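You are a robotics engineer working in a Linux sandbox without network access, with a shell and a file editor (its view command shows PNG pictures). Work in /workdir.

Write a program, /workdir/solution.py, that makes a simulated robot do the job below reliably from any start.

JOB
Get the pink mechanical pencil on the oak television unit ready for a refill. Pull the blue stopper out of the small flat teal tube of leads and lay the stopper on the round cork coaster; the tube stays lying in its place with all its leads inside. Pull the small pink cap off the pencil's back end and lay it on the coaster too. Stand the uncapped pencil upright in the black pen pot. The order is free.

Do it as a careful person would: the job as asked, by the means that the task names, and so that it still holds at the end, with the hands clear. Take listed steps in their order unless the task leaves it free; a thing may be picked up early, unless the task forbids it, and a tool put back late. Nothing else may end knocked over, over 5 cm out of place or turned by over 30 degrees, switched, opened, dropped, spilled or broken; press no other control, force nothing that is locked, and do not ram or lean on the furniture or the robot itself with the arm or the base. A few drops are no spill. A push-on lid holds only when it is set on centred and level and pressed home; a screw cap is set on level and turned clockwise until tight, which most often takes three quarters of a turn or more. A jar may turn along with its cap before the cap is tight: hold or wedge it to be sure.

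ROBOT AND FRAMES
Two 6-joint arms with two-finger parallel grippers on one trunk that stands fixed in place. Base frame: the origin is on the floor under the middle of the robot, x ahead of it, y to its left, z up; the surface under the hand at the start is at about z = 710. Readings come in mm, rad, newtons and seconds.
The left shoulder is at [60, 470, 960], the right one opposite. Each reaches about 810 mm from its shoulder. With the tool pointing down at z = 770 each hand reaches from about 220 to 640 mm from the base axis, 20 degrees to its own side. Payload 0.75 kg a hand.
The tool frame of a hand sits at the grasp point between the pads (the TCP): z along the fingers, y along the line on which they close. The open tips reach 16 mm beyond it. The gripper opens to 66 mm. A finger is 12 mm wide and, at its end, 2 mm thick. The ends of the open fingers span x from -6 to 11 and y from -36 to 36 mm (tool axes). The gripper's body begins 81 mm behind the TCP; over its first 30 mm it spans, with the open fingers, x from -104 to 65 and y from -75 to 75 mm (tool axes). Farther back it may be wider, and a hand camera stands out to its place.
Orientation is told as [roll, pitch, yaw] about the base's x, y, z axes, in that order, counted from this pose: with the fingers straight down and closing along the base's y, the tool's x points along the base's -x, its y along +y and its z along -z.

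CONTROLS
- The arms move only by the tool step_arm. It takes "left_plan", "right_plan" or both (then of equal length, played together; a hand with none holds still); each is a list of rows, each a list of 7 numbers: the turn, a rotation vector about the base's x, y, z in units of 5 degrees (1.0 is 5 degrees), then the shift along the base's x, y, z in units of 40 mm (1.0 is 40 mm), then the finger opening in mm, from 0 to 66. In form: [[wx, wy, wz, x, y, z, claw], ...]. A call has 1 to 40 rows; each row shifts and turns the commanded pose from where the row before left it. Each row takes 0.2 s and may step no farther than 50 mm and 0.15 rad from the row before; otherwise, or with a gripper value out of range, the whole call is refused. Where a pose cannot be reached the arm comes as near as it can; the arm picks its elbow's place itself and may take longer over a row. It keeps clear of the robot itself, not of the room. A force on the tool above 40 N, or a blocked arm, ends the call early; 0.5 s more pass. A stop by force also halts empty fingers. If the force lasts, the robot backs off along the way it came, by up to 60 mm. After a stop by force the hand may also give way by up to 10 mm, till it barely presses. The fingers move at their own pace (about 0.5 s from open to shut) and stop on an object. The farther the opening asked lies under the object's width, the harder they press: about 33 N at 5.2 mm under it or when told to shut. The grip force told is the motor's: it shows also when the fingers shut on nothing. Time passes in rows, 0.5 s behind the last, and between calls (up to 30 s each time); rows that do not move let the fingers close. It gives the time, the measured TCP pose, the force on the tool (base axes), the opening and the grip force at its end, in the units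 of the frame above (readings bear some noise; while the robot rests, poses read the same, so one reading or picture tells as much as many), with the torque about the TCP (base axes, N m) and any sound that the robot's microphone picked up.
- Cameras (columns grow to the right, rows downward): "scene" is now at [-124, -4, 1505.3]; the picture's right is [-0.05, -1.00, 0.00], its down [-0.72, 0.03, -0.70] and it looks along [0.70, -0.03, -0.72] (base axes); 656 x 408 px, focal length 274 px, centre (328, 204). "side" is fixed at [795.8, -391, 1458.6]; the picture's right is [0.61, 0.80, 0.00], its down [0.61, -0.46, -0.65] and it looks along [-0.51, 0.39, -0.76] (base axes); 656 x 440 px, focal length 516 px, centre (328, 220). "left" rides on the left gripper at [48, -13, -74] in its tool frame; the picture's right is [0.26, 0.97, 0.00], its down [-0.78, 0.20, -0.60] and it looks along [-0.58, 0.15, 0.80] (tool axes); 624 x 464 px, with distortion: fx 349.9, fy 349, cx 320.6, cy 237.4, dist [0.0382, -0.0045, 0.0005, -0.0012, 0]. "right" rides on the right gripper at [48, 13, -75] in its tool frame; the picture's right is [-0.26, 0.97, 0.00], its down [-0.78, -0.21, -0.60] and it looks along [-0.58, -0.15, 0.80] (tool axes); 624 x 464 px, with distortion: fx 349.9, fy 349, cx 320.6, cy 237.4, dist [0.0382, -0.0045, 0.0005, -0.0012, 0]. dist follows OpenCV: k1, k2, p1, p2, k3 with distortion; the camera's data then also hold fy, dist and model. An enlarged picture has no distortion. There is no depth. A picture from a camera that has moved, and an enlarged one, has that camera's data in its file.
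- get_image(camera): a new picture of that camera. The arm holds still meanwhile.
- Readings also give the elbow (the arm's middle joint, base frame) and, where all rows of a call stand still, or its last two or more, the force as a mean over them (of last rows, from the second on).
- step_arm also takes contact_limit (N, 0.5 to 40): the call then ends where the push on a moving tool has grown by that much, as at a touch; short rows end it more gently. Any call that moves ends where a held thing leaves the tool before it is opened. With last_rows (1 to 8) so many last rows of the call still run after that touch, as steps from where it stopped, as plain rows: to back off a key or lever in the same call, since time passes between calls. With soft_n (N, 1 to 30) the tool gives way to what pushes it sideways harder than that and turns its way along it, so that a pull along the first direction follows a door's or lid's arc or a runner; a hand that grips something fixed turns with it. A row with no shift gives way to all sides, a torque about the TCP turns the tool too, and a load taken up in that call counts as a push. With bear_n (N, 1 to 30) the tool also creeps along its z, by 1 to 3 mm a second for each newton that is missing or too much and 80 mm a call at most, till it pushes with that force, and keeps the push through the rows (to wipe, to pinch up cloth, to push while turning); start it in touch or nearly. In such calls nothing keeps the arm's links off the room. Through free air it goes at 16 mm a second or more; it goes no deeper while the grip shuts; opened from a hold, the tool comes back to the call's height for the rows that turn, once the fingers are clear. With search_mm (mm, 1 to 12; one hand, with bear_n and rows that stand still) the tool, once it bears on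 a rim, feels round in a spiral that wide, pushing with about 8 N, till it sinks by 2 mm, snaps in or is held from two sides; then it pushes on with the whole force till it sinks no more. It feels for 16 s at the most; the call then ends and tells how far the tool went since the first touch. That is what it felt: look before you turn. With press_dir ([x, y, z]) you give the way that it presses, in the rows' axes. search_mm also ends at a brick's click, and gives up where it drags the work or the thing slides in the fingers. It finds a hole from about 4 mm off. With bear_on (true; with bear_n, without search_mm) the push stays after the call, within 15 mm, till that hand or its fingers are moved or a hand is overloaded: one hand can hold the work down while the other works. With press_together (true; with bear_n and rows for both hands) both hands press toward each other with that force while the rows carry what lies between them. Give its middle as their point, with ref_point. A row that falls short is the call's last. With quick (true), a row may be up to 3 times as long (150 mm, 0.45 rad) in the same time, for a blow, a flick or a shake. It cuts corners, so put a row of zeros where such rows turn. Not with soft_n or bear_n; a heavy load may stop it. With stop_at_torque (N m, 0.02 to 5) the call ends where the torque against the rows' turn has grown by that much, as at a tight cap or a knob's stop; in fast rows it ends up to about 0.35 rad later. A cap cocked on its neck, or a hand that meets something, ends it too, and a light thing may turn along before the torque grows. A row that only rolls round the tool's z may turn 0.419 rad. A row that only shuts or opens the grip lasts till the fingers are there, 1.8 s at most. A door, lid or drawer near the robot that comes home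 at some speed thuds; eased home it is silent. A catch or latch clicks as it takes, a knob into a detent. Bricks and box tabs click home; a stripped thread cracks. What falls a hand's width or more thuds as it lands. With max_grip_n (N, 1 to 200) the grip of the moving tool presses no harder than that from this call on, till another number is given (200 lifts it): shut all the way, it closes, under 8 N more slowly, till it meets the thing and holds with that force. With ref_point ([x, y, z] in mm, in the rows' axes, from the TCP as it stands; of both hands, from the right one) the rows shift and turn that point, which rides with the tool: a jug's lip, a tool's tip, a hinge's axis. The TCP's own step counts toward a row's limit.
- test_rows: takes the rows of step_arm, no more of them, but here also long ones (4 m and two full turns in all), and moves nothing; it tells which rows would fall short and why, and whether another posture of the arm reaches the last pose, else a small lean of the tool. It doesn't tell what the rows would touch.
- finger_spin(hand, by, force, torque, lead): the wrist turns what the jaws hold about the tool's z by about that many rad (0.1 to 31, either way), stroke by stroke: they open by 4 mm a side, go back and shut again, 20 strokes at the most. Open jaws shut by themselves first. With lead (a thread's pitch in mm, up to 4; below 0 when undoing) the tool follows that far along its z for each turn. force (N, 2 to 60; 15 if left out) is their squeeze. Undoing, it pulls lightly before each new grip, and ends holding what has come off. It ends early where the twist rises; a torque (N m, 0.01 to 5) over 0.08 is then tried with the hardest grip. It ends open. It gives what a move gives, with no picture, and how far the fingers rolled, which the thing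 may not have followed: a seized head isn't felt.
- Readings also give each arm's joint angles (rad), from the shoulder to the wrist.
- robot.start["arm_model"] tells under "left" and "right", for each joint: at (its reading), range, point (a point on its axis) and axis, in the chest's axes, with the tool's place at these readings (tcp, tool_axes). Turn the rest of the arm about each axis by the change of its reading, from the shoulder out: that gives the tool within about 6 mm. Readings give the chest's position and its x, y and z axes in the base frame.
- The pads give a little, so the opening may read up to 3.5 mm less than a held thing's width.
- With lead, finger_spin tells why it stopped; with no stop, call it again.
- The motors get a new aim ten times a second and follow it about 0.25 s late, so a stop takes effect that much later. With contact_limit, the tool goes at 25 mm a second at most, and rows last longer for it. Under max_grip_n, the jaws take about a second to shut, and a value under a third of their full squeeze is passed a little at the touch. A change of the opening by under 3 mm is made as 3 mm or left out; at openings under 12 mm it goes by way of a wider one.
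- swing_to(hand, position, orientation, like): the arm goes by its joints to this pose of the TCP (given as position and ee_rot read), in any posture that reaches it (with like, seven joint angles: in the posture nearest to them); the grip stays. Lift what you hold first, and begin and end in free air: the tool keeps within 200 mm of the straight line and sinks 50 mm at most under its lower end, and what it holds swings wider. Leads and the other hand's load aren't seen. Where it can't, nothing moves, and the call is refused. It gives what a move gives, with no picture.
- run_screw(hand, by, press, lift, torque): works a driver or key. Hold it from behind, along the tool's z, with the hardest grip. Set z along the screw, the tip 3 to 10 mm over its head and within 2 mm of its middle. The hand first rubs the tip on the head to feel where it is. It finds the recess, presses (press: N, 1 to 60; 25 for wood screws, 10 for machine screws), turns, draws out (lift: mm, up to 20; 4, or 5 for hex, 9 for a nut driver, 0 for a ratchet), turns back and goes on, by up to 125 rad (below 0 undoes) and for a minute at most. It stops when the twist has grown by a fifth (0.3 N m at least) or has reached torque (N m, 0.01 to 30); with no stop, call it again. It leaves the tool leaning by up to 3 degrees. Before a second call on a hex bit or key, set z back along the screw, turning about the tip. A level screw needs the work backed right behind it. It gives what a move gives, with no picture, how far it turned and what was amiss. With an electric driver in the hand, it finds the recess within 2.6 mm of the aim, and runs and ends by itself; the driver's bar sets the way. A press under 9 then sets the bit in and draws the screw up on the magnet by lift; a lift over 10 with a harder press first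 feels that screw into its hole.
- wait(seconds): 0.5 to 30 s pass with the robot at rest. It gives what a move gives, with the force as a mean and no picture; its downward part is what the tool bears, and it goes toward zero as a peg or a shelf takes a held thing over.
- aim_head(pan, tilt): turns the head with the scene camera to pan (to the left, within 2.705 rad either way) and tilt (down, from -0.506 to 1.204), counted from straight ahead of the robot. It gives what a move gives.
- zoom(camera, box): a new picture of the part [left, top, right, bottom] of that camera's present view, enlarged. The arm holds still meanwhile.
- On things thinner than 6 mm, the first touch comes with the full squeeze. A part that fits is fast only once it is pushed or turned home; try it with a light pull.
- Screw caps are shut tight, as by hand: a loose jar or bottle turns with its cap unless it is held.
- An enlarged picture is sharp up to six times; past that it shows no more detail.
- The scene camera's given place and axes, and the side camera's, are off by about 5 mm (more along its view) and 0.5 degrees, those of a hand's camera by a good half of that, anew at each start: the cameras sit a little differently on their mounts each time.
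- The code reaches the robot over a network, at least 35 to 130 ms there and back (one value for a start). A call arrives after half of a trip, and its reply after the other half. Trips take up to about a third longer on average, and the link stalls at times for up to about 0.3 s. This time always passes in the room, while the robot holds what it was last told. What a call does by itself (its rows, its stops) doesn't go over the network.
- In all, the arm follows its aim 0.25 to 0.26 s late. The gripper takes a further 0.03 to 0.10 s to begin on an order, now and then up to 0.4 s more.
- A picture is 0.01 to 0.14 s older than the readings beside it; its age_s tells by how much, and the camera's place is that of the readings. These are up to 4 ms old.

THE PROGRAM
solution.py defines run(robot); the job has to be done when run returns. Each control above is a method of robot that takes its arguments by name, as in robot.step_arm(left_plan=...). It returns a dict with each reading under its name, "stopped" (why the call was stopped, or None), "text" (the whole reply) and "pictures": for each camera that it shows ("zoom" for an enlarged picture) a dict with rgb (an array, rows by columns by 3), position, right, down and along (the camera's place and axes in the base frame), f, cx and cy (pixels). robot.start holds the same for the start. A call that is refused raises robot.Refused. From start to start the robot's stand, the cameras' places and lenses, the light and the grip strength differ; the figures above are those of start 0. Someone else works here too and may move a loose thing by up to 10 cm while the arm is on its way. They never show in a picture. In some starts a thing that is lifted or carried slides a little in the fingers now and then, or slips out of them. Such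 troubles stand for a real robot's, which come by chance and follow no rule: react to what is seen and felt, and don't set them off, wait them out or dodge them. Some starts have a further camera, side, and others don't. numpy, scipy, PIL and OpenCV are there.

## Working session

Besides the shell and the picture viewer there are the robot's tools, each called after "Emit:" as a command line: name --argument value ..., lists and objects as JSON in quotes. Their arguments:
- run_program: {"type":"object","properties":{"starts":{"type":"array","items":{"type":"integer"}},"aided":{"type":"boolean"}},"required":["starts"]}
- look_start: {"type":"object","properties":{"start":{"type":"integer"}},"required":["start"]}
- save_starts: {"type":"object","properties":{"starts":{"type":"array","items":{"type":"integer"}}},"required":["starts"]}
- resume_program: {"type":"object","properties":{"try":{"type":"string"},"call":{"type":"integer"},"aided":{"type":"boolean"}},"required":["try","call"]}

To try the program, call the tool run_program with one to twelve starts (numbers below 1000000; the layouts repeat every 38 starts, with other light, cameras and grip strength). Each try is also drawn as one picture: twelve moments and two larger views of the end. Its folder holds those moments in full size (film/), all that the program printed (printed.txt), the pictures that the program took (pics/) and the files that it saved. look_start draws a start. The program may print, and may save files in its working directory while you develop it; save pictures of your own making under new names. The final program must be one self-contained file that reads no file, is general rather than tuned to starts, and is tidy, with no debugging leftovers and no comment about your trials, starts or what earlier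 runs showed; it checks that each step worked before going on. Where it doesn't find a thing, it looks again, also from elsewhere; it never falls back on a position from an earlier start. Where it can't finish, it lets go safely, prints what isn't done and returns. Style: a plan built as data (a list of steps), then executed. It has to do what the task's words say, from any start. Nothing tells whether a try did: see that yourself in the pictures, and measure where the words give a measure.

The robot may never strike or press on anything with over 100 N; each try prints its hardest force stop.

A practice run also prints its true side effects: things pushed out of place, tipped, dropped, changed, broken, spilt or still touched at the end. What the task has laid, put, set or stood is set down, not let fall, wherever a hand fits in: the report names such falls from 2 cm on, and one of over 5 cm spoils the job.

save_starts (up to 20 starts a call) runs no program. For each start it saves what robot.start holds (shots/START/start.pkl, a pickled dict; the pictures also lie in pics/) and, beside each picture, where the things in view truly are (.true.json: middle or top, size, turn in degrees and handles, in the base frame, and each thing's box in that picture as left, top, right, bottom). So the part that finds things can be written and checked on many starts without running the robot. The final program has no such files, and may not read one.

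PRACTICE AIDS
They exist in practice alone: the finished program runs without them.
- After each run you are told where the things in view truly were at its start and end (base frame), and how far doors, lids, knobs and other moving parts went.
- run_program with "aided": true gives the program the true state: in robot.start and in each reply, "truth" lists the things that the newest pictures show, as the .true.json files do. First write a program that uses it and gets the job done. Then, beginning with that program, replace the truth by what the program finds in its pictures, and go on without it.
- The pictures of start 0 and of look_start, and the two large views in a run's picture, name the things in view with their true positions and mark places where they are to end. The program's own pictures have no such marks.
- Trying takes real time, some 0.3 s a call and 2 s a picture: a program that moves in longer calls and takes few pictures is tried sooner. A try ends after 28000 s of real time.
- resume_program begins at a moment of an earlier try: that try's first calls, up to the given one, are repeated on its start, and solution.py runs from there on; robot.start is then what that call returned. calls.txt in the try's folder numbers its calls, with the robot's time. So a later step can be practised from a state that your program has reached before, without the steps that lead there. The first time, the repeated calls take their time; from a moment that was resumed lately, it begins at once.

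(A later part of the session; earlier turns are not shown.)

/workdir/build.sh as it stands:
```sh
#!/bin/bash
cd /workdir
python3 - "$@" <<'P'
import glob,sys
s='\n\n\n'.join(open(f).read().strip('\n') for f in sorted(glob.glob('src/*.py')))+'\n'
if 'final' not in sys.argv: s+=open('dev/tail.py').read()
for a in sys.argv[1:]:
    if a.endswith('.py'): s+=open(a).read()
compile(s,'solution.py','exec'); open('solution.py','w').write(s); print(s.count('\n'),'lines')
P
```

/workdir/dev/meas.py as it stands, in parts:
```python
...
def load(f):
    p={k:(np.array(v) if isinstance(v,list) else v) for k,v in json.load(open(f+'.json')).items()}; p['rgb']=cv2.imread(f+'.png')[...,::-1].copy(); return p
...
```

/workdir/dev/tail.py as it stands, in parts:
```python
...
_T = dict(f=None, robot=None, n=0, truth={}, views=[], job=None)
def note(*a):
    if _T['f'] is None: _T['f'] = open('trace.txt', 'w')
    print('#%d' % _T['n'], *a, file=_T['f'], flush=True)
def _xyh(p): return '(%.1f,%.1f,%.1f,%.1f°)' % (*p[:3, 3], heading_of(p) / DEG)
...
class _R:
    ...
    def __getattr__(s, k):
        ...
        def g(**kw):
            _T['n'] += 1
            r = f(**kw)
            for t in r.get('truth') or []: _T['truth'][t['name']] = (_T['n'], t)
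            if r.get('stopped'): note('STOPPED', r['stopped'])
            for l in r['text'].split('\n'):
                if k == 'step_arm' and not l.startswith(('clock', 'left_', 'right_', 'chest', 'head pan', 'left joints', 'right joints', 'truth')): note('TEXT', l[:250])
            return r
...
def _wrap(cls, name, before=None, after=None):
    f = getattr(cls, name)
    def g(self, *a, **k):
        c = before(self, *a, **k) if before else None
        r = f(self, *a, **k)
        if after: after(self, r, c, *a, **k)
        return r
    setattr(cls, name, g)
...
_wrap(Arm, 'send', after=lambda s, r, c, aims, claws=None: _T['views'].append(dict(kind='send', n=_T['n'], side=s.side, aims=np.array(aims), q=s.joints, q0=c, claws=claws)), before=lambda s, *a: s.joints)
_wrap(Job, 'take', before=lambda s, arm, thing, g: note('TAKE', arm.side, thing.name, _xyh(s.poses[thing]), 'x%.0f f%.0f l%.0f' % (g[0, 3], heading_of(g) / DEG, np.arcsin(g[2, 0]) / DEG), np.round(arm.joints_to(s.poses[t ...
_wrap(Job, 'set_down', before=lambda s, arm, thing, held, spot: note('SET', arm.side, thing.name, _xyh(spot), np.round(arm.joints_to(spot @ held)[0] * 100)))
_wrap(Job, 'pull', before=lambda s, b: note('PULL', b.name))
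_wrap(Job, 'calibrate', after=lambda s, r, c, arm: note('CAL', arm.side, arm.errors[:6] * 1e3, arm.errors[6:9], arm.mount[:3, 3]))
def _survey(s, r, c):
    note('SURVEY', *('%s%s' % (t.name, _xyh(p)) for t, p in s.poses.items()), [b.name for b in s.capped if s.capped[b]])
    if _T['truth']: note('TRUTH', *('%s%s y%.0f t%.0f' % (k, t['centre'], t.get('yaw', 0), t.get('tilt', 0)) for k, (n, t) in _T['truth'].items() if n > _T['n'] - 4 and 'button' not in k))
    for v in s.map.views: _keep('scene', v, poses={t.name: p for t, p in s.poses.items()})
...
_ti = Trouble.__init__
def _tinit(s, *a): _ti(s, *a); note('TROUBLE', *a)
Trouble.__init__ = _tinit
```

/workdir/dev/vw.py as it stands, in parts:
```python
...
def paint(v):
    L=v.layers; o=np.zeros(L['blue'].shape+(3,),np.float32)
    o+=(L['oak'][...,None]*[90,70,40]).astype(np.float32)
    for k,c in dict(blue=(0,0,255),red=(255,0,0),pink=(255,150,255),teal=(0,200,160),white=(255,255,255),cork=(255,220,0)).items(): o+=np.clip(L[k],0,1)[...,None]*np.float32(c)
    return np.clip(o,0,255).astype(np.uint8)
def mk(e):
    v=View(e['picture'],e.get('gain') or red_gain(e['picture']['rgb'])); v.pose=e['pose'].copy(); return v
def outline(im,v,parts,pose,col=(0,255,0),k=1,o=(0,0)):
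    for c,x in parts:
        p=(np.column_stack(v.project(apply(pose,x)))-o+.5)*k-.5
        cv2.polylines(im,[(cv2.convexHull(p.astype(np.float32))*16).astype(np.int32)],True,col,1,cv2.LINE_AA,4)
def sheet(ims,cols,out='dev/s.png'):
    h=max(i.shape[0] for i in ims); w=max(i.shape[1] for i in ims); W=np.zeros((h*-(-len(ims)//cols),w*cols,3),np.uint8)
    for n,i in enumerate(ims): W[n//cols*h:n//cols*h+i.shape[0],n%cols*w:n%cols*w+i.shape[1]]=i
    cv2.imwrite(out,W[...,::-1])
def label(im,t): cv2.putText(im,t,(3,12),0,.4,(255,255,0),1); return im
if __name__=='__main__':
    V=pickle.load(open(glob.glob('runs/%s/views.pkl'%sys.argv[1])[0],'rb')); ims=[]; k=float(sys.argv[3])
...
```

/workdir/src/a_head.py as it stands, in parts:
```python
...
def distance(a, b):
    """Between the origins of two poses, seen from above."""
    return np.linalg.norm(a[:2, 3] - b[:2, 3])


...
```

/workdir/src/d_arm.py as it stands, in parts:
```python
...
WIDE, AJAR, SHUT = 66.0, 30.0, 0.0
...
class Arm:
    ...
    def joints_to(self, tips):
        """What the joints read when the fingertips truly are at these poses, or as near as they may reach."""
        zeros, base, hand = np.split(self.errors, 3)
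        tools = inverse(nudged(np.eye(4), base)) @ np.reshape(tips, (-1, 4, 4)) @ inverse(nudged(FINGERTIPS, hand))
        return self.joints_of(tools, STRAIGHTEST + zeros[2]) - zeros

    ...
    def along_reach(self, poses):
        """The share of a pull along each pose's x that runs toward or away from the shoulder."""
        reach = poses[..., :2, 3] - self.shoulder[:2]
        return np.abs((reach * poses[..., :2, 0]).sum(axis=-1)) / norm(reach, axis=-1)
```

```bash
cd /workdir && python3 - <<'E'
s=open('dev/tail.py').read()
s=s.replace("'head pan', ","'head pan', 'stops so far', ")
s=s.replace("before=lambda s, arm, thing, g: note('TAKE'","before=lambda s, arm, thing, g, h: note('TAKE'")
s=s.replace("""_wrap(Job, 'set_down', before=lambda s, arm, thing, held, spot: note('SET', arm.side, thing.name, _xyh(spot), np.round(arm.joints_to(spot @ held)[0] * 100)))
_wrap(Job, 'pull', before=lambda s, b: note('PULL', b.name))""","""_wrap(Job, 'set_down', before=lambda s, arm, spot: note('SET', arm.side, arm.load.thing.name, _xyh(spot), np.round(arm.joints_to(spot @ arm.load.held)[0] * 100)))
_wrap(Job, 'pull_apart', before=lambda s, b: (note('PULL', b.name, '%.2f %.2f' % tuple(a.along_reach(s.poses[b]) for a in s.arms)), _T.update(pull=1)), after=lambda *a: _T.update(pull=0))
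_wrap(Arm, 'send', after=lambda s, *a: _T.get('pull') and s.claw == SHUT and note('   pull', *('%s %s o%.1f' % (_xyh(a.tips), np.round(s.readings[a.side + '_contact_force']).astype(int), a.opening) for a in _T['job'].arms), 'd%.1f' % distance(s.tips, s.other.tips)))
_wrap(Job, 'look_from', before=lambda s, arm, *a: note('LOOK', arm.side, a))""")
s=s.replace("def _tinit(s, *a): _ti(s, *a);","def _tinit(s, *a): _ti(s, *a); _T.update(pull=0);")
s=s.replace("""            if r.get('stopped')""","""            _T['last'] = r
            if r.get('stopped')""")
s=s.replace("""*('%s%s y%.0f t%.0f' % (k, t['centre'], t.get('yaw', 0), t.get('tilt', 0))""","""*('%s(%.0f,%.0f,%.0f y%.0f t%.0f)' % (k.replace('mechanical ', '').replace('fine pencil ', ''), *t['centre'], t.get('yaw', 0), t.get('tilt', 0))""")
open('dev/tail.py','w').write(s)
E
./build.sh
```

```text
1215 lines
```

Emit:
run_program --starts '[40,41,42,43,44,45]' --aided true

```text
start 40: the program ran to its end; ended at 860 s after 545 calls; force stops 0; side effects: none; picture: runs/011_start40/film.png
truly, at the start (base frame, mm): lead tube middle [515.0, 120.0, 713.0], turned -90.0 degrees; pink pencil button middle [569.0, -129.0, 715.0], slid to -0.0 (shut 0.0, open 3.0); mechanical pencil middle [570.0, -61.0, 716.0], turned 0.0 degrees; pen pot middle [690.0, -150.0, 759.0], turned -90.0 degrees; lead tube cap middle [480.0, 120.0, 713.0], turned -90.0 degrees; coaster middle [660.0, 50.0, 713.0], turned -90.0 degrees
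truly, at the end (base frame, mm): lead tube middle [514.0, 120.0, 713.0], turned -91.0 degrees; pink pencil button middle [724.0, -169.0, 819.0], slid to -0.0 (shut 0.0, open 3.0); mechanical pencil middle [689.0, -150.0, 764.0], turned 54.0 degrees; pen pot middle [690.0, -150.0, 759.0], turned -90.0 degrees
truly, parts that move: pink pencil button slides from 0 (shut) to 3 (open) mm: -0 at the start, -0 to -0 on the way, -0 at the end; wood door turns from 0 (shut) to 100 (open) degrees: 0 at the start, 0 to 0 on the way, 0 at the end
Not done, or not seen to be done: lay the cap on the coaster

start 41: the program ran to its end; ended at 1054 s after 669 calls; force stops 0; side effects: none; picture: runs/011_start41/film.png
truly, at the start (base frame, mm): lead tube middle [465.0, 120.0, 713.0], turned -90.0 degrees; pink pencil button middle [519.0, -129.0, 715.0], slid to -0.0 (shut 0.0, open 3.0); mechanical pencil middle [520.0, -61.0, 716.0], turned 0.0 degrees; pen pot middle [640.0, -150.0, 759.0], turned -90.0 degrees; lead tube cap middle [430.0, 120.0, 713.0], turned -90.0 degrees; coaster middle [610.0, 50.0, 713.0], turned -90.0 degrees
truly, at the end (base frame, mm): lead tube middle [464.0, 121.0, 713.0], turned -90.0 degrees; pink pencil button middle [675.0, -136.0, 819.0], slid to -0.0 (shut 0.0, open 3.0); mechanical pencil middle [639.0, -153.0, 764.0], turned 151.0 degrees; pen pot middle [640.0, -150.0, 759.0], turned -90.0 degrees
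truly, parts that move: pink pencil button slides from 0 (shut) to 3 (open) mm: -0 at the start, -0 to -0 on the way, -0 at the end; wood door turns from 0 (shut) to 100 (open) degrees: 0 at the start, 0 to 0 on the way, 0 at the end
Trying to pull the stopper out of the tube: the fingers can't be lined up on the lead tube
Trying to pull the cap off the pencil: the pencil is not where it was
Trying to pull the cap off the pencil: the pencil is not where it was
Trying to pull the cap off the pencil: the pencil is not where it was
Trying to pull the cap off the pencil: the pencil is not where it was
Done.

start 42: the program ran to its end; ended at 941 s after 615 calls; force stops 0; side effects: none; picture: runs/011_start42/film.png
truly, at the start (base frame, mm): lead tube middle [415.0, 120.0, 713.0], turned -90.0 degrees; pink pencil button middle [469.0, -129.0, 715.0], slid to -0.0 (shut 0.0, open 3.0); mechanical pencil middle [470.0, -61.0, 716.0], turned 0.0 degrees; pen pot middle [590.0, -150.0, 759.0], turned -90.0 degrees; lead tube cap middle [380.0, 120.0, 713.0], turned -90.0 degrees; fine pencil lead middle [416.0, 118.0, 712.0], turned -90.0 degrees; coaster middle [560.0, 50.0, 713.0], turned -90.0 degrees; pencil cap middle [469.0, -133.0, 715.0], turned 0.0 degrees
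truly, at the end (base frame, mm): lead tube middle [415.0, 121.0, 713.0], turned -90.0 degrees; pink pencil button middle [620.0, -173.0, 820.0], slid to -0.0 (shut 0.0, open 3.0); mechanical pencil middle [592.0, -146.0, 764.0], turned 46.0 degrees; pen pot middle [590.0, -150.0, 759.0], turned -90.0 degrees; lead tube cap middle [381.0, 121.0, 713.0], turned -90.0 degrees
truly, parts that move: pink pencil button slides from 0 (shut) to 3 (open) mm: -0 at the start, -0 to -0 on the way, -0 at the end
Trying to pull the stopper out of the tube: stopped in row 1 (left hand): the arm was blocked; the commanded pose is now the measured one
Trying to pull the stopper out of the tube: stopped in row 1 (left hand): the arm was blocked; the commanded pose is now the measured one
Trying to pull the stopper out of the tube: stopped in row 1 (left hand): the arm was blocked; the commanded pose is now the measured one
Trying to pull the stopper out of the tube: stopped in row 1 (left hand): the arm was blocked; the commanded pose is now the measured one
Not done, or not seen to be done: pull the stopper out of the tube; lay the stopper on the coaster

start 43: the program ran to its end; ended at 714 s after 499 calls; force stops 0; side effects: none; picture: runs/011_start43/film.png
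truly, at the start (base frame, mm): lead tube middle [465.0, 170.0, 713.0], turned -90.0 degrees; pink pencil button middle [519.0, -79.0, 715.0], slid to -0.0 (shut 0.0, open 3.0); mechanical pencil middle [520.0, -11.0, 716.0], turned 0.0 degrees; pen pot middle [640.0, -100.0, 759.0], turned -90.0 degrees; lead tube cap middle [430.0, 170.0, 713.0], turned -90.0 degrees; fine pencil lead middle [464.0, 169.0, 712.0], turned -90.0 degrees; fine pencil lead middle [466.0, 168.0, 712.0], turned -90.0 degrees; coaster middle [610.0, 100.0, 713.0], turned -90.0 degrees; pencil cap middle [519.0, -83.0, 715.0], turned 0.0 degrees
truly, at the end (base frame, mm): lead tube middle [464.0, 170.0, 713.0], turned -90.0 degrees; pink pencil button middle [519.0, -79.0, 715.0], slid to -0.0 (shut 0.0, open 3.0); mechanical pencil middle [520.0, -11.0, 716.0], turned 0.0 degrees; pen pot middle [640.0, -100.0, 759.0], turned -90.0 degrees
truly, parts that move: pink pencil button slides from 0 (shut) to 3 (open) mm: -0 at the start, -0 to -0 on the way, -0 at the end; wood door turns from 0 (shut) to 100 (open) degrees: 0 at the start, 0 to 0 on the way, 0 at the end
Trying to pull the stopper out of the tube: stopped in row 1 (left hand): the arm was blocked; the commanded pose is now the measured one
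Trying to pull the stopper out of the tube: stopped in row 1 (left hand): the arm was blocked; the commanded pose is now the measured one
Trying to pull the cap off the pencil: the pencil is not where it was
Trying to pull the cap off the pencil: the pencil is not where it was
Trying to pull the cap off the pencil: the pencil is not where it was
Trying to pull the cap off the pencil: the pencil is not where it was
Trying to pull the cap off the pencil: the pencil is not where it was
Trying to pull the cap off the pencil: the pencil is not where it was
Not done, or not seen to be done: pull the cap off the pencil; lay the cap on the coaster; stand the pencil in the pot

start 44: the program ran to its end; ended at 827 s after 527 calls; force stops 1, the hardest at 40 N; side effects: none; picture: runs/011_start44/film.png
truly, at the start (base frame, mm): lead tube middle [515.0, 120.0, 713.0], turned -90.0 degrees; pink pencil button middle [569.0, -129.0, 715.0], slid to -0.0 (shut 0.0, open 3.0); mechanical pencil middle [570.0, -61.0, 716.0], turned 0.0 degrees; pen pot middle [690.0, -150.0, 759.0], turned -90.0 degrees; lead tube cap middle [480.0, 120.0, 713.0], turned -90.0 degrees
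truly, at the end (base frame, mm): lead tube middle [514.0, 118.0, 713.0], turned -90.0 degrees; pink pencil button middle [651.0, -152.0, 819.0], slid to -0.0 (shut 0.0, open 3.0); mechanical pencil middle [691.0, -147.0, 764.0], turned 84.0 degrees; pen pot middle [690.0, -150.0, 759.0], turned -90.0 degrees
truly, parts that move: pink pencil button slides from 0 (shut) to 3 (open) mm: -0 at the start, -0 to -0 on the way, -0 at the end; wood door turns from 0 (shut) to 100 (open) degrees: 0 at the start, 0 to 0 on the way, 0 at the end
Trying to lay the cap on the coaster: the pencil cap is not in the left hand
Trying to lay the cap on the coaster: the pencil cap is not in the left hand
Trying to lay the cap on the coaster: the pencil cap is not where it was
Trying to lay the cap on the coaster: the pencil cap is not where it was
Trying to lay the cap on the coaster: the pencil cap is not where it was
Trying to lay the cap on the coaster: the pencil cap is not where it was
Not done, or not seen to be done: lay the cap on the coaster

start 45: the program ran to its end; ended at 706 s after 447 calls; force stops 0; side effects: none; picture: runs/011_start45/film.png
truly, at the start (base frame, mm): lead tube middle [465.0, 120.0, 713.0], turned -90.0 degrees; pink pencil button middle [519.0, -129.0, 715.0], slid to -0.0 (shut 0.0, open 3.0); mechanical pencil middle [520.0, -61.0, 716.0], turned 0.0 degrees; pen pot middle [640.0, -150.0, 759.0], turned -90.0 degrees; lead tube cap middle [430.0, 120.0, 713.0], turned -90.0 degrees; coaster middle [610.0, 50.0, 713.0], turned -90.0 degrees
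truly, at the end (base frame, mm): lead tube middle [465.0, 120.0, 713.0], turned -90.0 degrees; pink pencil button middle [601.0, -152.0, 819.0], slid to -0.0 (shut 0.0, open 3.0); mechanical pencil middle [641.0, -148.0, 764.0], turned -8.0 degrees; pen pot middle [640.0, -150.0, 759.0], turned -90.0 degrees
truly, parts that move: pink pencil button slides from 0 (shut) to 3 (open) mm: -0 at the start, -0 to -0 on the way, -0 at the end; wood door turns from 0 (shut) to 100 (open) degrees: 0 at the start, 0 to 0 on the way, 0 at the end
Trying to lay the cap on the coaster: the pencil cap is not where it was
Trying to lay the cap on the coaster: the pencil cap is not where it was
Done.
```

```bash
cd /workdir && cat > dev/k.sh <<'E'
#!/bin/bash
# key lines of a trace
grep -E "TAKE|SET|PULL|TROUBLE|TEXT|LOOK|real" runs/$1/trace.txt | grep -v "TEXT stopped" | cut -c1-${2:-130}
E
cat > dev/r.sh <<'E'
#!/bin/bash
# calls a..b of a trace
awk -v a=$2 -v b=$3 '{n=substr($1,2)+0} n>=a && n<=b' runs/$1/trace.txt | sed -E "s/\('other'.*\)//; s/  +/ /g" | cut -c1-${4:-170}
E
chmod +x dev/*.sh; for s in 40 41 42 43 44 45; do echo == $s; grep -B2 "heard\|blocked" runs/011_start$s/trace.txt | grep -E "pull|heard" | sed -E 's/  +/ /g'| cut -c1-150 | head -8; tail -1 runs/011_start$s/trace.txt; done; dev/k.sh 011_start42 | head -12
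```

```text
== 40
#99 pull (453.3,145.6,715.6,-134.3°) [-10 -7 0] o11.0 (409.5,101.5,715.9,44.3°) [ 6 12 -1] o11.0 d62.2
#100 pull (453.6,146.0,716.0,-134.2°) [ 1 -15 1] o11.0 (409.9,101.8,716.3,44.3°) [ 8 12 0] o11.0 d62.1
#101 TEXT heard: pop
#288 pull (455.2,-11.3,718.4,-79.0°) [ 2 -8 -3] o9.7 (473.9,-105.6,716.3,102.6°) [ 7 16 -2] o6.5 d96.1
#289 TEXT heard: pop
#545 real 1855 s, cpu 79
== 41
#168 pull (475.0,131.0,715.1,-139.2°) [ -6 -12 1] o11.3 (427.9,91.8,717.4,39.6°) [ 6 7 -1] o11.3 d61.2
#169 pull (475.4,131.7,715.3,-138.9°) [-17 -8 4] o11.3 (428.4,92.0,717.7,39.6°) [6 7 0] o11.3 d61.5
#170 TEXT heard: pop
#539 pull (473.8,-30.1,716.6,-79.9°) [-2 -5 0] o9.9 (492.3,-125.0,714.4,101.6°) [ 0 12 -1] o6.7 d96.7
#540 TEXT heard: pop
#669 real 2282 s, cpu 77
== 42
#112 pull (459.6,142.7,717.4,-136.5°) [-12 -29 2] o11.1 (414.6,100.9,720.2,41.4°) [ 9 10 -2] o10.9 d61.4
#113 pull (459.7,142.8,717.5,-136.4°) [-15 -29 4] o11.1 (414.7,101.0,720.3,41.4°) [10 10 -4] o10.9 d61.4
#184 pull (466.8,146.9,718.6,-133.5°) [-13 -30 4] o11.1 (424.1,102.3,721.8,44.2°) [ 9 10 -2] o10.9 d61.8
#185 pull (467.0,146.8,718.6,-133.4°) [-18 -29 4] o11.1 (424.2,102.4,721.9,44.2°) [ 9 10 -2] o10.9 d61.7
#256 pull (470.0,152.1,717.5,-130.2°) [-22 -27 5] o11.1 (428.9,105.1,720.7,47.2°) [ 7 9 -2] o10.9 d62.4
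#257 pull (470.1,152.2,717.6,-130.2°) [-26 -26 6] o11.1 (429.2,105.1,720.8,47.1°) [ 8 9 -3] o10.9 d62.4
#360 pull (459.2,144.3,718.8,-137.2°) [-18 -26 6] o11.1 (413.0,101.8,722.2,40.0°) [ 9 9 -3] o10.9 d62.8
#361 pull (459.3,144.5,718.8,-137.2°) [-19 -28 3] o11.1 (413.1,101.9,722.4,40.0°) [10 9 -3] o10.9 d62.9
#615 real 2542 s, cpu 59
== 43
#118 pull (465.2,182.4,715.1,-133.2°) [ -4 -33 0] o11.2 (428.4,144.7,721.3,-137.4°) [ 6 9 -6] o11.2 d52.7
#119 pull (465.2,182.4,715.1,-133.2°) [-12 -31 1] o11.2 (428.5,144.8,721.5,-137.4°) [ 8 9 -5] o11.2 d52.6
#192 pull (469.8,186.7,718.0,-130.1°) [-12 -29 0] o11.2 (432.2,144.0,722.1,-132.8°) [ 6 6 -4] o11.2 d56.9
#193 pull (469.9,186.8,718.1,-130.1°) [ -7 -34 1] o11.2 (432.3,144.0,722.1,-132.8°) [ 6 5 -4] o11.2 d57.0
#247 pull (472.7,189.4,715.9,-129.3°) [ -2 -12 0] o11.2 (433.4,141.6,717.8,-131.6°) [2 0 0] o11.2 d61.9
#248 pull (473.1,189.6,716.1,-129.2°) [ -6 -14 0] o11.2 (433.8,141.7,718.2,-131.6°) [ 3 0 -2] o11.2 d62.0
#249 TEXT heard: pop
#499 real 1875 s, cpu 74
== 44
#105 pull (450.4,117.6,716.2,-131.3°) [ -4 -11 0] o11.0 (410.0,71.6,716.8,47.9°) [ 6 5 -3] o10.9 d61.2
#106 pull (450.5,118.1,716.4,-131.2°) [-20 -3 2] o11.0 (410.3,72.0,717.2,47.9°) [ 6 6 -3] o10.9 d61.1
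#107 TEXT heard: pop
#296 pull (454.4,-46.4,715.3,-75.2°) [ 3 -7 0] o9.7 (479.5,-139.4,711.2,106.4°) [13 15 0] o6.6 d96.3
#297 TEXT heard: pop
#527 real 1695 s, cpu 75
== 45
#102 pull (453.7,133.5,717.3,-141.3°) [-14 -8 2] o11.0 (406.2,94.3,718.0,37.3°) [ 5 7 -2] o11.0 d61.6
#103 pull (454.5,133.9,717.5,-140.9°) [ -4 -15 1] o11.0 (407.2,94.2,718.5,37.2°) [ 6 6 -3] o11.0 d61.7
#104 TEXT heard: pop
#284 pull (422.6,-42.8,718.5,-76.6°) [-2 -3 -1] o9.9 (447.1,-138.5,714.5,105.2°) [ 4 13 0] o6.6 d98.7
#285 TEXT heard: pop
#447 real 1537 s, cpu 63
#7 LOOK left (380, 110, 0)
#13 LOOK right (380, 110, 0)
#23 TAKE left lead tube (436.4,124.6,710.0,-179.7°) x12 f0 l12 [-71. 114. 101. -19. 114. -57.]
#47 SET left lead tube (436.4,124.6,710.0,-139.7°) [ -69.  106.  117.  -29.   94. -117.]
#58 TAKE left lead tube (437.4,125.1,710.0,-139.5°) x-24 f0 l28 [-52. 119. 100. -53. 117. -91.]
#75 TAKE right lead tube (436.6,124.4,710.0,-139.2°) x39 f180 l34 [ 110.  126.   88.  -46.   50. -237.]
#93 PULL lead tube 0.11 0.96
#114 TROUBLE stopped in row 1 (left hand): the arm was blocked; the commanded pose is now the measured one
#129 TAKE left lead tube (443.5,126.6,710.0,-136.3°) x-24 f0 l28 [-50. 117. 104. -55. 113. -93.]
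#146 TAKE right lead tube (443.1,126.3,710.0,-136.1°) x39 f180 l34 [ 109.  126.   90.  -42.   46. -246.]
#164 PULL lead tube 0.07 0.97
#186 TROUBLE stopped in row 1 (left hand): the arm was blocked; the commanded pose is now the measured one
```

```bash
cd /workdir && dev/r.sh 011_start42 93 114 140 | grep -v TROUBLE; echo; dev/r.sh 011_start45 93 106 140; echo; dev/r.sh 011_start43 90 120 140 | grep -v TROUBLE | awk 'NR%2==0'
```

```text
#93 claw r [18. 14. 10. 0. 0.] -> 11.1 33.3 (409.2,98.2,715.8,41.1°)
#93 PULL lead tube 0.11 0.96
#94 pull (455.7,137.6,715.3,-138.8°) [16 -9 4] o11.1 (409.3,98.2,715.8,41.2°) [-2 -6 3] o11.1 d60.9
#95 pull (455.7,137.7,715.3,-138.8°) [-3 -3 4] o11.1 (409.3,98.3,715.8,41.2°) [-2 -6 4] o11.1 d60.9
#96 pull (455.9,138.1,715.6,-138.6°) [-12 2 3] o11.1 (409.8,98.6,716.2,41.2°) [-2 -5 4] o11.1 d60.8
#97 pull (456.6,138.4,716.0,-138.5°) [-2 -8 2] o11.1 (410.2,98.6,716.7,41.3°) [-1 -5 3] o11.1 d61.2
#98 pull (457.0,138.4,715.9,-138.3°) [ 4 -11 1] o11.1 (410.8,98.6,716.5,41.2°) [ 0 -3 2] o11.1 d61.0
#99 pull (457.1,139.0,716.2,-138.2°) [ 0 -13 1] o11.1 (411.3,98.7,716.7,41.3°) [ 1 -3 2] o11.1 d61.0
#100 pull (457.2,139.3,715.9,-137.8°) [ 3 -16 1] o11.1 (411.6,99.1,717.1,41.4°) [4 4 0] o10.9 d60.7
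#101 pull (457.3,139.8,716.0,-137.7°) [-11 -11 2] o11.1 (411.9,99.5,717.4,41.4°) [ 5 4 -1] o10.9 d60.7
#102 pull (457.8,140.4,716.3,-137.5°) [ -1 -17 1] o11.1 (412.6,99.7,717.8,41.5°) [5 4 0] o10.9 d60.9
#103 pull (457.9,140.8,716.4,-137.2°) [-14 -13 3] o11.1 (412.8,99.9,718.0,41.4°) [ 6 5 -1] o10.9 d60.9
#104 pull (458.4,141.4,716.6,-136.9°) [-14 -14 3] o11.1 (413.1,100.3,718.5,41.5°) [ 7 5 -1] o10.9 d61.1
#105 pull (458.7,141.9,716.9,-136.8°) [ -5 -20 2] o11.1 (413.4,100.6,718.9,41.5°) [ 7 7 -2] o10.9 d61.2
#106 pull (458.8,142.1,717.2,-136.7°) [ -8 -20 2] o11.1 (413.9,100.8,719.1,41.4°) [ 8 7 -3] o10.9 d60.9
#107 pull (459.0,142.2,717.3,-136.7°) [-13 -20 2] o11.1 (414.1,100.9,719.4,41.4°) [ 7 8 -3] o10.9 d60.9
#108 pull (459.1,142.4,717.4,-136.7°) [-10 -22 3] o11.1 (414.3,101.0,719.5,41.4°) [ 8 8 -3] o10.9 d60.9
#109 pull (459.2,142.4,717.4,-136.6°) [-13 -23 4] o11.1 (414.5,101.0,719.6,41.4°) [ 8 7 -3] o10.9 d61.0
#110 pull (459.3,142.5,717.4,-136.6°) [ -4 -29 1] o11.1 (414.4,100.8,719.9,41.4°) [ 8 9 -2] o10.9 d61.3
#111 pull (459.6,142.6,717.4,-136.5°) [ -8 -29 3] o11.1 (414.5,100.9,720.1,41.4°) [ 9 9 -4] o10.9 d61.4
#112 pull (459.6,142.7,717.4,-136.5°) [-12 -29 2] o11.1 (414.6,100.9,720.2,41.4°) [ 9 10 -2] o10.9 d61.4
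#113 pull (459.7,142.8,717.5,-136.4°) [-15 -29 4] o11.1 (414.7,101.0,720.3,41.4°) [10 10 -4] o10.9 d61.4
#114 STOPPED stopped in row 1 (left hand): the arm was blocked; the commanded pose is now the measured one
#114 TEXT stopped in row 1 (left hand): the arm was blocked; the commanded pose is now the measured one

#93 claw r [18. 14. 10. 0. 0.] -> 11.0 25.5 (401.5,92.9,714.1,37.3°)
#93 PULL lead tube 0.16 0.94
#94 pull (450.3,130.4,714.2,-142.9°) [-18 8 0] o11.0 (401.5,93.0,714.2,37.4°) [0 0 0] o11.0 d61.4
#95 pull (450.4,130.3,715.2,-142.9°) [-16 5 2] o11.0 (401.8,93.0,714.4,37.3°) [0 1 0] o11.0 d61.3
#96 pull (451.1,130.4,715.4,-142.9°) [-12 1 1] o11.0 (402.2,93.2,714.8,37.3°) [ 0 -1 1] o11.0 d61.4
#97 pull (451.5,130.9,716.0,-142.7°) [-11 -2 2] o11.0 (402.5,93.7,715.3,37.3°) [-1 -1 0] o11.0 d61.5
#98 pull (452.4,130.9,715.6,-142.3°) [ 4 -12 -1] o11.0 (404.1,93.0,715.6,37.3°) [ 0 0 -1] o11.0 d61.4
#99 pull (452.7,131.0,715.7,-142.2°) [ -2 -10 0] o11.0 (404.5,93.1,715.9,37.3°) [1 1 0] o11.0 d61.3
#100 pull (453.7,131.6,716.0,-141.9°) [ -3 -10 0] o11.0 (405.4,93.3,716.5,37.3°) [ 2 3 -1] o11.0 d61.6
#101 pull (453.3,133.3,716.9,-141.4°) [-26 -1 3] o11.0 (405.8,94.2,717.6,37.3°) [ 4 4 -2] o11.0 d61.5
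#102 pull (453.7,133.5,717.3,-141.3°) [-14 -8 2] o11.0 (406.2,94.3,718.0,37.3°) [ 5 7 -2] o11.0 d61.6
#103 pull (454.5,133.9,717.5,-140.9°) [ -4 -15 1] o11.0 (407.2,94.2,718.5,37.2°) [ 6 6 -3] o11.0 d61.7
#104 TEXT heard: pop
#104 pull (476.1,164.1,715.9,-138.2°) [-5 3 2] o11.0 (405.5,94.2,717.7,37.0°) [ 3 5 -2] o11.0 d99.3
#105 claw l [11. 14.5 18. 23. 28. ] -> 28.4 0.1 (478.0,164.0,715.3,-138.5°)
#106 l n5 F (477.1,165.6,735.2,-138.3°) miss [-0.9 1.5 -5.1] [0.5 0.3 0. ]° sag [ 0 -9 42 9 -25 -5] w21 F [ 2 -3 -3] o 28.4 t160

#90 learn r [ 0.8 0.7 -0.5] [ 0.1 -0.2 0.2]° sd [0.9 0.9 0.7]
#91 claw r [30.] -> 29.9 0.1 (419.7,139.1,741.9,-137.3°)
#93 r n1 F (419.3,137.2,715.1,-137.8°) miss [-0.6 -0.9 -0. ] [ 0.1 -0.1 -0.1]° sag [ -5 -8 50 -85 -20 84] w18 F [-1 -4 2] o 29.9 t137
#95 r n3 F (423.7,140.8,721.9,-137.6°) miss [-1. -0.5 -7.2] [-0.5 0.5 0.1]° sag [ -5 7 39 -56 -22 56] w18 F [ 2 8 -6] o 29.9 t139
#97 r n1 F (424.8,143.7,729.2,-137.5°) miss [0.1 2.4 7.1] [ 0.4 -0.2 0.3]° sag [ -4 -2 42 -62 -22 56] w22 F [-1 -1 1] o 29.9 t142
#99 locate 0.44 (453.4,167.1,710.0,-137.7°) moved (0.2,0.3,0.0,-0.0°)
#100 PULL lead tube 0.18 0.96
#102 pull (464.1,179.1,714.3,-135.7°) [ 0 -4 -1] o11.2 (425.7,142.3,716.9,-137.7°) [1 3 0] o11.2 d53.1
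#104 pull (464.0,179.6,714.3,-135.2°) [ 1 -9 -1] o11.2 (426.0,142.7,717.1,-137.3°) [ 1 -1 0] o11.2 d53.0
#106 pull (464.1,179.6,714.4,-135.0°) [ -2 -11 0] o11.2 (426.5,143.1,717.7,-137.2°) [4 0 0] o11.2 d52.4
#108 pull (463.9,180.0,714.3,-134.4°) [ 2 -18 0] o11.2 (426.5,143.4,718.0,-137.2°) [4 2 0] o11.2 d52.3
#110 pull (464.2,181.3,715.1,-133.8°) [ -8 -17 0] o11.2 (427.4,143.8,719.4,-137.2°) [ 5 5 -4] o11.2 d52.5
#112 pull (464.8,181.9,715.2,-133.4°) [ 7 -26 -1] o11.2 (428.0,144.0,720.2,-137.3°) [ 6 8 -5] o11.2 d52.8
#114 pull (464.9,182.1,715.3,-133.4°) [ 2 -28 -2] o11.2 (428.2,144.3,720.5,-137.3°) [ 6 8 -5] o11.2 d52.7
#116 pull (465.0,182.3,715.0,-133.3°) [ 0 -30 0] o11.2 (428.3,144.5,720.9,-137.4°) [ 7 9 -5] o11.2 d52.7
#118 pull (465.2,182.4,715.1,-133.2°) [ -4 -33 0] o11.2 (428.4,144.7,721.3,-137.4°) [ 6 9 -6] o11.2 d52.7
#120 STOPPED stopped in row 1 (left hand): the arm was blocked; the commanded pose is now the measured one
```

```bash
cd /workdir && dev/r.sh 011_start42 58 93 120 | grep -E "locate|claw|TAKE|learn"; dev/r.sh 011_start43 58 100 120 | grep -E "locate|claw|TAKE|learn|align"; cat > dev/mv.py <<'E'
exec(open('dev/vw.py').read().split("if __name__")[0])
# usage: cols scale  run:call[p] ...
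ims=[]; k=float(sys.argv[2]); C={}
for a in sys.argv[3:]:
    r,n=a.split(':'); f=glob.glob('runs/*%s/views.pkl'%r.replace('_','_start'))[0]
    if f not in C: C[f]=pickle.load(open(f,'rb'))
    e=[e for e in C[f] if e['n']==int(n.rstrip('pc')) and e['kind']=='hand'][0]; v=mk(e)
    im=paint(v) if 'p' in n else e['picture']['rgb']; o=np.zeros(2)
    if 'c' in n: o=np.array([170,110]); im=im[110:390,170:470]
    im=cv2.resize(im,None,fx=k,fy=k,interpolation=cv2.INTER_AREA if k<1 else cv2.INTER_CUBIC)
    outline(im,v,e['parts'],e['found'][0],k=k,o=o); ims.append(label(im,a))
sheet(ims,int(sys.argv[1]))
E
```

```text
#58 TAKE left lead tube (437.4,125.1,710.0,-139.5°) x-24 f0 l28 [-52. 119. 100. -53. 117. -91.]
#62 claw l [66.] -> 65.5 0.0 (455.5,140.1,823.4,-139.7°)
#65 learn l [ 2.5 -1.7 1.7] [0.3 0.5 0.2]° sd [0.2 0.3 0.2]
#65 locate 0.82 (436.2,124.2,710.0,-139.2°) moved (1.5,-0.1,0.0,0.3°)
#68 learn l [-0.1 0.5 -0.7] [ 0.1 -0.1 0. ]° sd [0.2 0.4 0.3]
#68 locate 0.72 (435.6,123.5,710.0,-139.2°) moved (0.9,0.1,0.0,-0.0°)
#69 claw l [30.] -> 29.6 0.1 (454.0,140.8,738.3,-138.7°)
#74 locate 0.69 (436.6,124.4,710.0,-139.2°) moved (-1.3,-0.0,0.0,-0.0°)
#75 claw l [18. 14. 10. 0. 0.] -> 11.1 32.6 (455.1,138.6,715.5,-138.9°)
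#75 TAKE right lead tube (436.6,124.4,710.0,-139.2°) x39 f180 l34 [ 110. 126. 88. -46. 50. -237.]
#80 claw r [66.] -> 66.0 0.0 (406.1,101.1,824.5,40.8°)
#83 learn r [ 4.3 -0.1 -0.8] [-0.3 0.7 0.1]° sd [0.2 0.4 0.2]
#83 locate 0.89 (437.4,123.6,710.0,-138.9°) moved (-0.1,1.1,0.0,0.3°)
#86 learn r [ 0.3 0.1 -0.9] [-0.2 0.2 0.2]° sd [0.3 0.5 0.3]
#86 locate 0.92 (437.2,123.6,710.0,-138.9°) moved (0.2,-0.2,0.0,0.0°)
#87 claw r [30.] -> 29.9 0.0 (407.8,97.5,738.0,41.3°)
#92 locate 0.78 (437.0,123.8,710.0,-138.9°) moved (0.0,-0.3,0.0,0.0°)
#93 claw r [18. 14. 10. 0. 0.] -> 11.1 33.3 (409.2,98.2,715.8,41.1°)
#64 TAKE left lead tube (445.4,162.6,710.0,-138.5°) x-24 f0 l21 [ -49. 116. 100. -43. 116. -103.]
#68 claw l [66.] -> 65.9 0.1 (463.7,177.8,821.0,-138.3°)
#71 align cc 0.91
#71 learn l [ 1.9 2. -0.2] [ 0.2 -0.5 0.1]° sd [0.1 0.3 0.2]
#71 locate 0.71 (444.4,162.6,710.0,-135.9°) moved (0.7,-0.6,0.0,2.5°)
#74 align cc 0.84
#74 learn l [ 0.2 0.4 -0.3] [-0. 0. -0.]° sd [0.2 0.4 0.4]
#74 locate 0.54 (444.3,162.2,710.0,-135.9°) moved (0.3,0.2,0.0,0.0°)
#75 claw l [30.] -> 29.9 0.0 (462.7,178.8,737.3,-136.2°)
#78 locate 0.44 (444.7,162.1,710.0,-135.9°) moved (-0.2,0.4,0.0,0.0°)
#79 claw l [18. 14. 10. 0. 0.] -> 11.2 33.2 (461.9,179.2,713.1,-135.8°)
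#79 TAKE right lead tube (444.7,162.1,710.0,-135.9°) x39 f0 l-50 [ 114. 130. 94. -141. 24. 161.]
#84 claw r [66.] -> 65.9 0.0 (417.5,136.4,827.5,-136.4°)
#87 align cc 0.89
#87 learn r [3.3 2.6 1.7] [-0.4 -0.1 -0.3]° sd [0.5 0.5 0.5]
#87 locate 0.40 (447.1,163.8,710.0,-137.7°) moved (-2.9,0.4,0.0,-1.8°)
#90 align cc 0.77
#90 learn r [ 0.8 0.7 -0.5] [ 0.1 -0.2 0.2]° sd [0.9 0.9 0.7]
#90 locate 0.72 (448.6,164.2,710.0,-137.7°) moved (-1.4,0.6,0.0,-0.0°)
#91 claw r [30.] -> 29.9 0.1 (419.7,139.1,741.9,-137.3°)
#94 locate 0.36 (453.3,167.4,710.0,-137.7°) moved (-5.7,0.8,0.0,-0.0°)
#99 locate 0.44 (453.4,167.1,710.0,-137.7°) moved (0.2,0.3,0.0,-0.0°)
#100 claw r [18. 14. 10. 0. 0.] -> 11.2 32.0 (425.4,142.6,717.0,-137.7°)
```

```bash
cd /workdir && dev/r.sh 011_start45 75 93 120 | grep -E "locate|TAKE"; python3 dev/mv.py 3 1.6 011_42:92c 011_45:92c 011_42:86c 011_43:87c 011_43:90c 011_43:99c
```

```text
#76 locate 0.57 (431.9,117.1,710.0,-143.3°) moved (-1.0,-0.4,0.0,-0.0°)
#77 TAKE right lead tube (431.9,117.1,710.0,-143.3°) x39 f180 l34 [ 109. 127. 85. -47. 52. -232.]
#85 locate 0.89 (432.2,116.1,710.0,-142.9°) moved (0.4,1.0,0.0,0.4°)
#88 locate 0.93 (432.5,116.4,710.0,-142.9°) moved (-0.4,-0.0,0.0,-0.0°)
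#92 locate 0.72 (432.9,116.4,710.0,-142.9°) moved (-0.4,0.2,0.0,-0.0°)
```

View /workdir/dev/s.png

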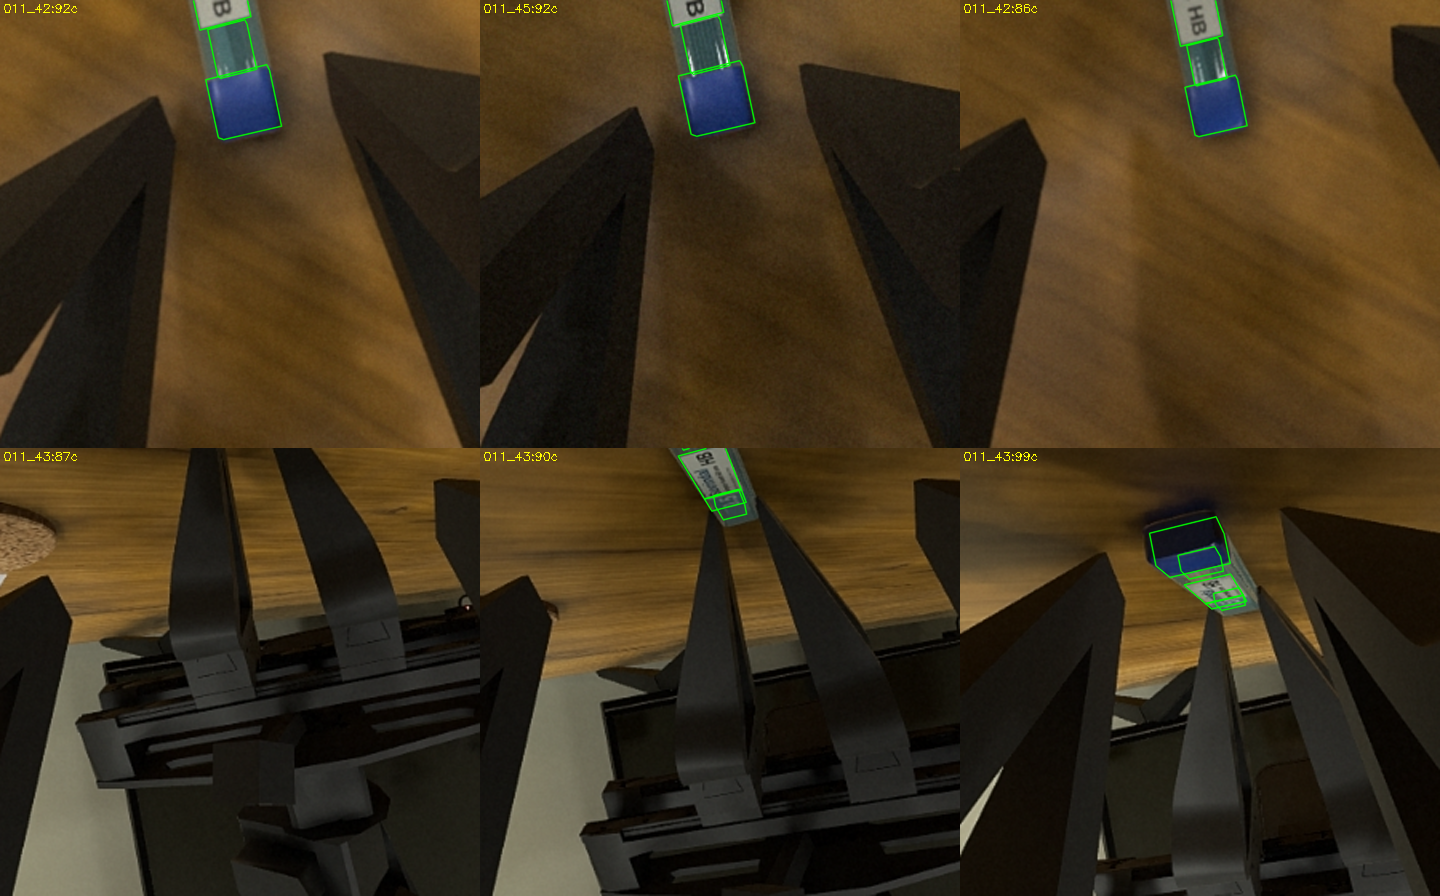

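```bash
cd /workdir && dev/r.sh 011_start42 140 365 120 | grep -B1 -E "claw r \[18" | grep -v "^--"; cat > /tmp/t1.py <<'E'

def run(robot):
    robot = _R(robot); rd = dict(robot.start)
    rd['arm_model'] = ARM
    print([k for k in robot.start])
E
grep -n "" runs/011_start42/calls.txt | sed -n '90,95p' | cut -c1-200
```

```text
#163 locate 0.76 (442.8,126.0,710.0,-135.9°) moved (0.3,0.1,0.0,0.0°)
#164 claw r [18. 14. 10. 0. 0.] -> 10.9 33.0 (415.7,99.8,716.0,44.0°)
#235 locate 0.77 (448.9,130.3,710.0,-132.5°) moved (-0.2,-0.2,0.0,-0.0°)
#236 claw r [18. 14. 10. 0. 0.] -> 10.9 32.9 (423.9,101.9,715.8,47.1°)
#339 locate 0.75 (433.9,124.2,710.0,-140.1°) moved (-0.6,-0.1,0.0,0.0°)
#340 claw r [18. 14. 10. 0. 0.] -> 10.9 32.7 (404.7,99.1,715.7,39.8°)
90:90 139.9 s step_arm
91:91 141.3 s step_arm
92:92 141.5 s get_image
93:93 143.9 s step_arm
94:94 144.7 s step_arm
95:95 145.5 s step_arm
```

```bash
cd /workdir && for s in 41 43 44 45; do echo == $s; grep -E "TAKE|locate|TROUBLE" runs/011_start$s/trace.txt | grep -B4 TROUBLE | grep -v "^--" | sed -E 's/  +/ /g' | cut -c1-110 | awk 'NR<=12 || NR>1000' ; done;  grep -E "TAKE|locate|TROUBLE" runs/011_start43/trace.txt | tail -4 | cut -c1-120
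```

```text
== 41
#94 locate 0.75 (453.5,116.4,710.0,-141.3°) moved (-0.6,-0.5,0.0,0.0°)
#101 locate 0.75 (452.4,115.9,710.0,-141.3°) moved (1.2,-0.3,0.0,0.0°)
#107 locate 0.74 (453.0,116.3,710.0,-141.3°) moved (-0.8,0.1,0.0,0.0°)
#113 locate 0.73 (453.2,116.7,710.0,-141.3°) moved (-0.4,-0.2,0.0,0.0°)
#113 TROUBLE the fingers can't be lined up on the lead tube
#332 locate 0.48 (489.3,-51.0,710.0,-79.2°) moved (0.0,-0.2,0.0,0.0°)
#333 TAKE right pencil (489.3,-51.0,710.0,-79.2°) x70 f180 l12 [ 59. 113. 103. 27. 91. 183.]
#341 locate 0.26 (491.4,-50.0,710.0,-82.9°) moved (-0.7,2.3,0.0,-3.6°)
#344 locate 0.14 (491.9,-49.4,710.0,-82.9°) moved (-0.5,0.6,0.0,-0.0°)
#344 TROUBLE the pencil is not where it was
#375 TAKE right pencil (487.8,-52.3,710.0,-79.4°) x70 f180 l12 [ 59. 113. 104. 25. 89. 185.]
#383 locate 0.27 (486.6,-49.9,710.0,-78.1°) moved (-2.6,-0.7,0.0,1.3°)
== 43
#87 locate 0.40 (447.1,163.8,710.0,-137.7°) moved (-2.9,0.4,0.0,-1.8°)
#90 locate 0.72 (448.6,164.2,710.0,-137.7°) moved (-1.4,0.6,0.0,-0.0°)
#94 locate 0.36 (453.3,167.4,710.0,-137.7°) moved (-5.7,0.8,0.0,-0.0°)
#99 locate 0.44 (453.4,167.1,710.0,-137.7°) moved (0.2,0.3,0.0,-0.0°)
#120 TROUBLE stopped in row 1 (left hand): the arm was blocked; the commanded pose is now the measured one
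#159 locate 0.75 (451.3,166.9,710.0,-133.1°) moved (-3.5,-0.5,0.0,-0.3°)
#162 locate 0.78 (451.3,166.6,710.0,-133.1°) moved (0.2,0.3,0.0,-0.0°)
#166 locate 0.57 (453.4,168.0,710.0,-133.1°) moved (-2.5,0.6,0.0,-0.0°)
#172 locate 0.53 (453.9,168.2,710.0,-133.1°) moved (-0.5,0.2,0.0,-0.0°)
#194 TROUBLE stopped in row 1 (left hand): the arm was blocked; the commanded pose is now the measured one
#359 TAKE left pencil (526.0,7.3,710.0,-89.6°) x-25 f-168 l-50 [ -60. 127. 99. -135. 60. 179.]
#367 locate 0.33 (525.8,6.9,710.0,-88.9°) moved (0.4,-0.2,0.0,0.7°)
== 44
#331 locate 0.61 (403.1,-74.8,710.0,-91.2°) moved (-2.8,0.3,0.0,-0.3°)
#334 locate 0.74 (403.1,-76.1,710.0,-91.2°) moved (1.2,0.0,0.0,-0.0°)
#339 locate 0.59 (402.5,-72.3,710.0,-91.2°) moved (-3.7,-0.7,0.0,-0.0°)
#344 locate 0.61 (402.8,-73.8,710.0,-91.2°) moved (1.4,0.4,0.0,-0.0°)
#345 TROUBLE the pencil cap is not in the left hand
#363 locate 0.56 (403.9,-74.8,710.0,88.7°) moved (1.8,-1.2,0.0,-0.2°)
#366 locate 0.75 (403.1,-74.9,710.0,88.7°) moved (-0.1,0.8,0.0,-0.0°)
#370 locate 0.59 (402.5,-71.7,710.0,88.7°) moved (3.2,0.6,0.0,-0.0°)
#375 locate 0.61 (402.8,-72.1,710.0,88.7°) moved (-0.4,-0.3,0.0,-0.0°)
#376 TROUBLE the pencil cap is not in the left hand
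#386 TAKE left pencil cap (277.1,40.7,710.0,7.9°) x0 f12 l-50 [-78. 129. 94. -76. 144. 234.]
#395 locate 0.23 (274.1,49.2,710.0,19.1°) moved (-1.7,8.8,0.0,11.2°)
== 45
#272 locate 0.24 (431.7,-64.2,710.0,-75.3°) moved (-0.1,0.2,0.0,0.0°)
#278 locate 0.16 (431.3,-63.1,710.0,-75.3°) moved (-1.1,-0.1,0.0,0.0°)
#310 TAKE left pencil cap (406.5,-13.0,710.0,3.2°) x0 f180 l-35 [-110. 123. 93. 71. 89. -160.]
#318 locate 0.15 (394.6,-17.2,710.0,3.5°) moved (-12.1,-3.5,0.0,0.3°)
#318 TROUBLE the pencil cap is not where it was
#326 TAKE left pencil cap (405.4,-15.2,710.0,-177.7°) x0 f0 l-35 [-110. 123. 93. 71. 88. -159.]
#334 locate 0.36 (392.3,-15.5,710.0,-166.2°) moved (13.1,-0.2,0.0,11.6°)
#337 locate -0.97 (402.1,-0.6,710.0,-166.2°) moved (-13.1,-12.1,0.0,0.0°)
#337 TROUBLE the pencil cap is not where it was
#484 locate 0.29 (525.7,8.7,710.0,-89.2°) moved (-1.4,-0.2,0.0,0.3°)
#487 locate 0.33 (525.9,-0.7,710.0,-89.2°) moved (9.4,0.0,0.0,0.0°)
#491 locate -0.01 (527.5,-6.1,710.0,-89.2°) moved (5.5,1.5,0.0,0.0°)
#491 TROUBLE the pencil is not where it was
```

```bash
cd /workdir && python3 dev/mv.py 4 0.6 011_41:341 011_41:341p 011_43:491 011_43:487 011_44:344 011_44:344p 011_45:318 011_45:318p 011_45:278 011_45:278p 011_43:487p 011_41:332
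```

```text
(no output)
```

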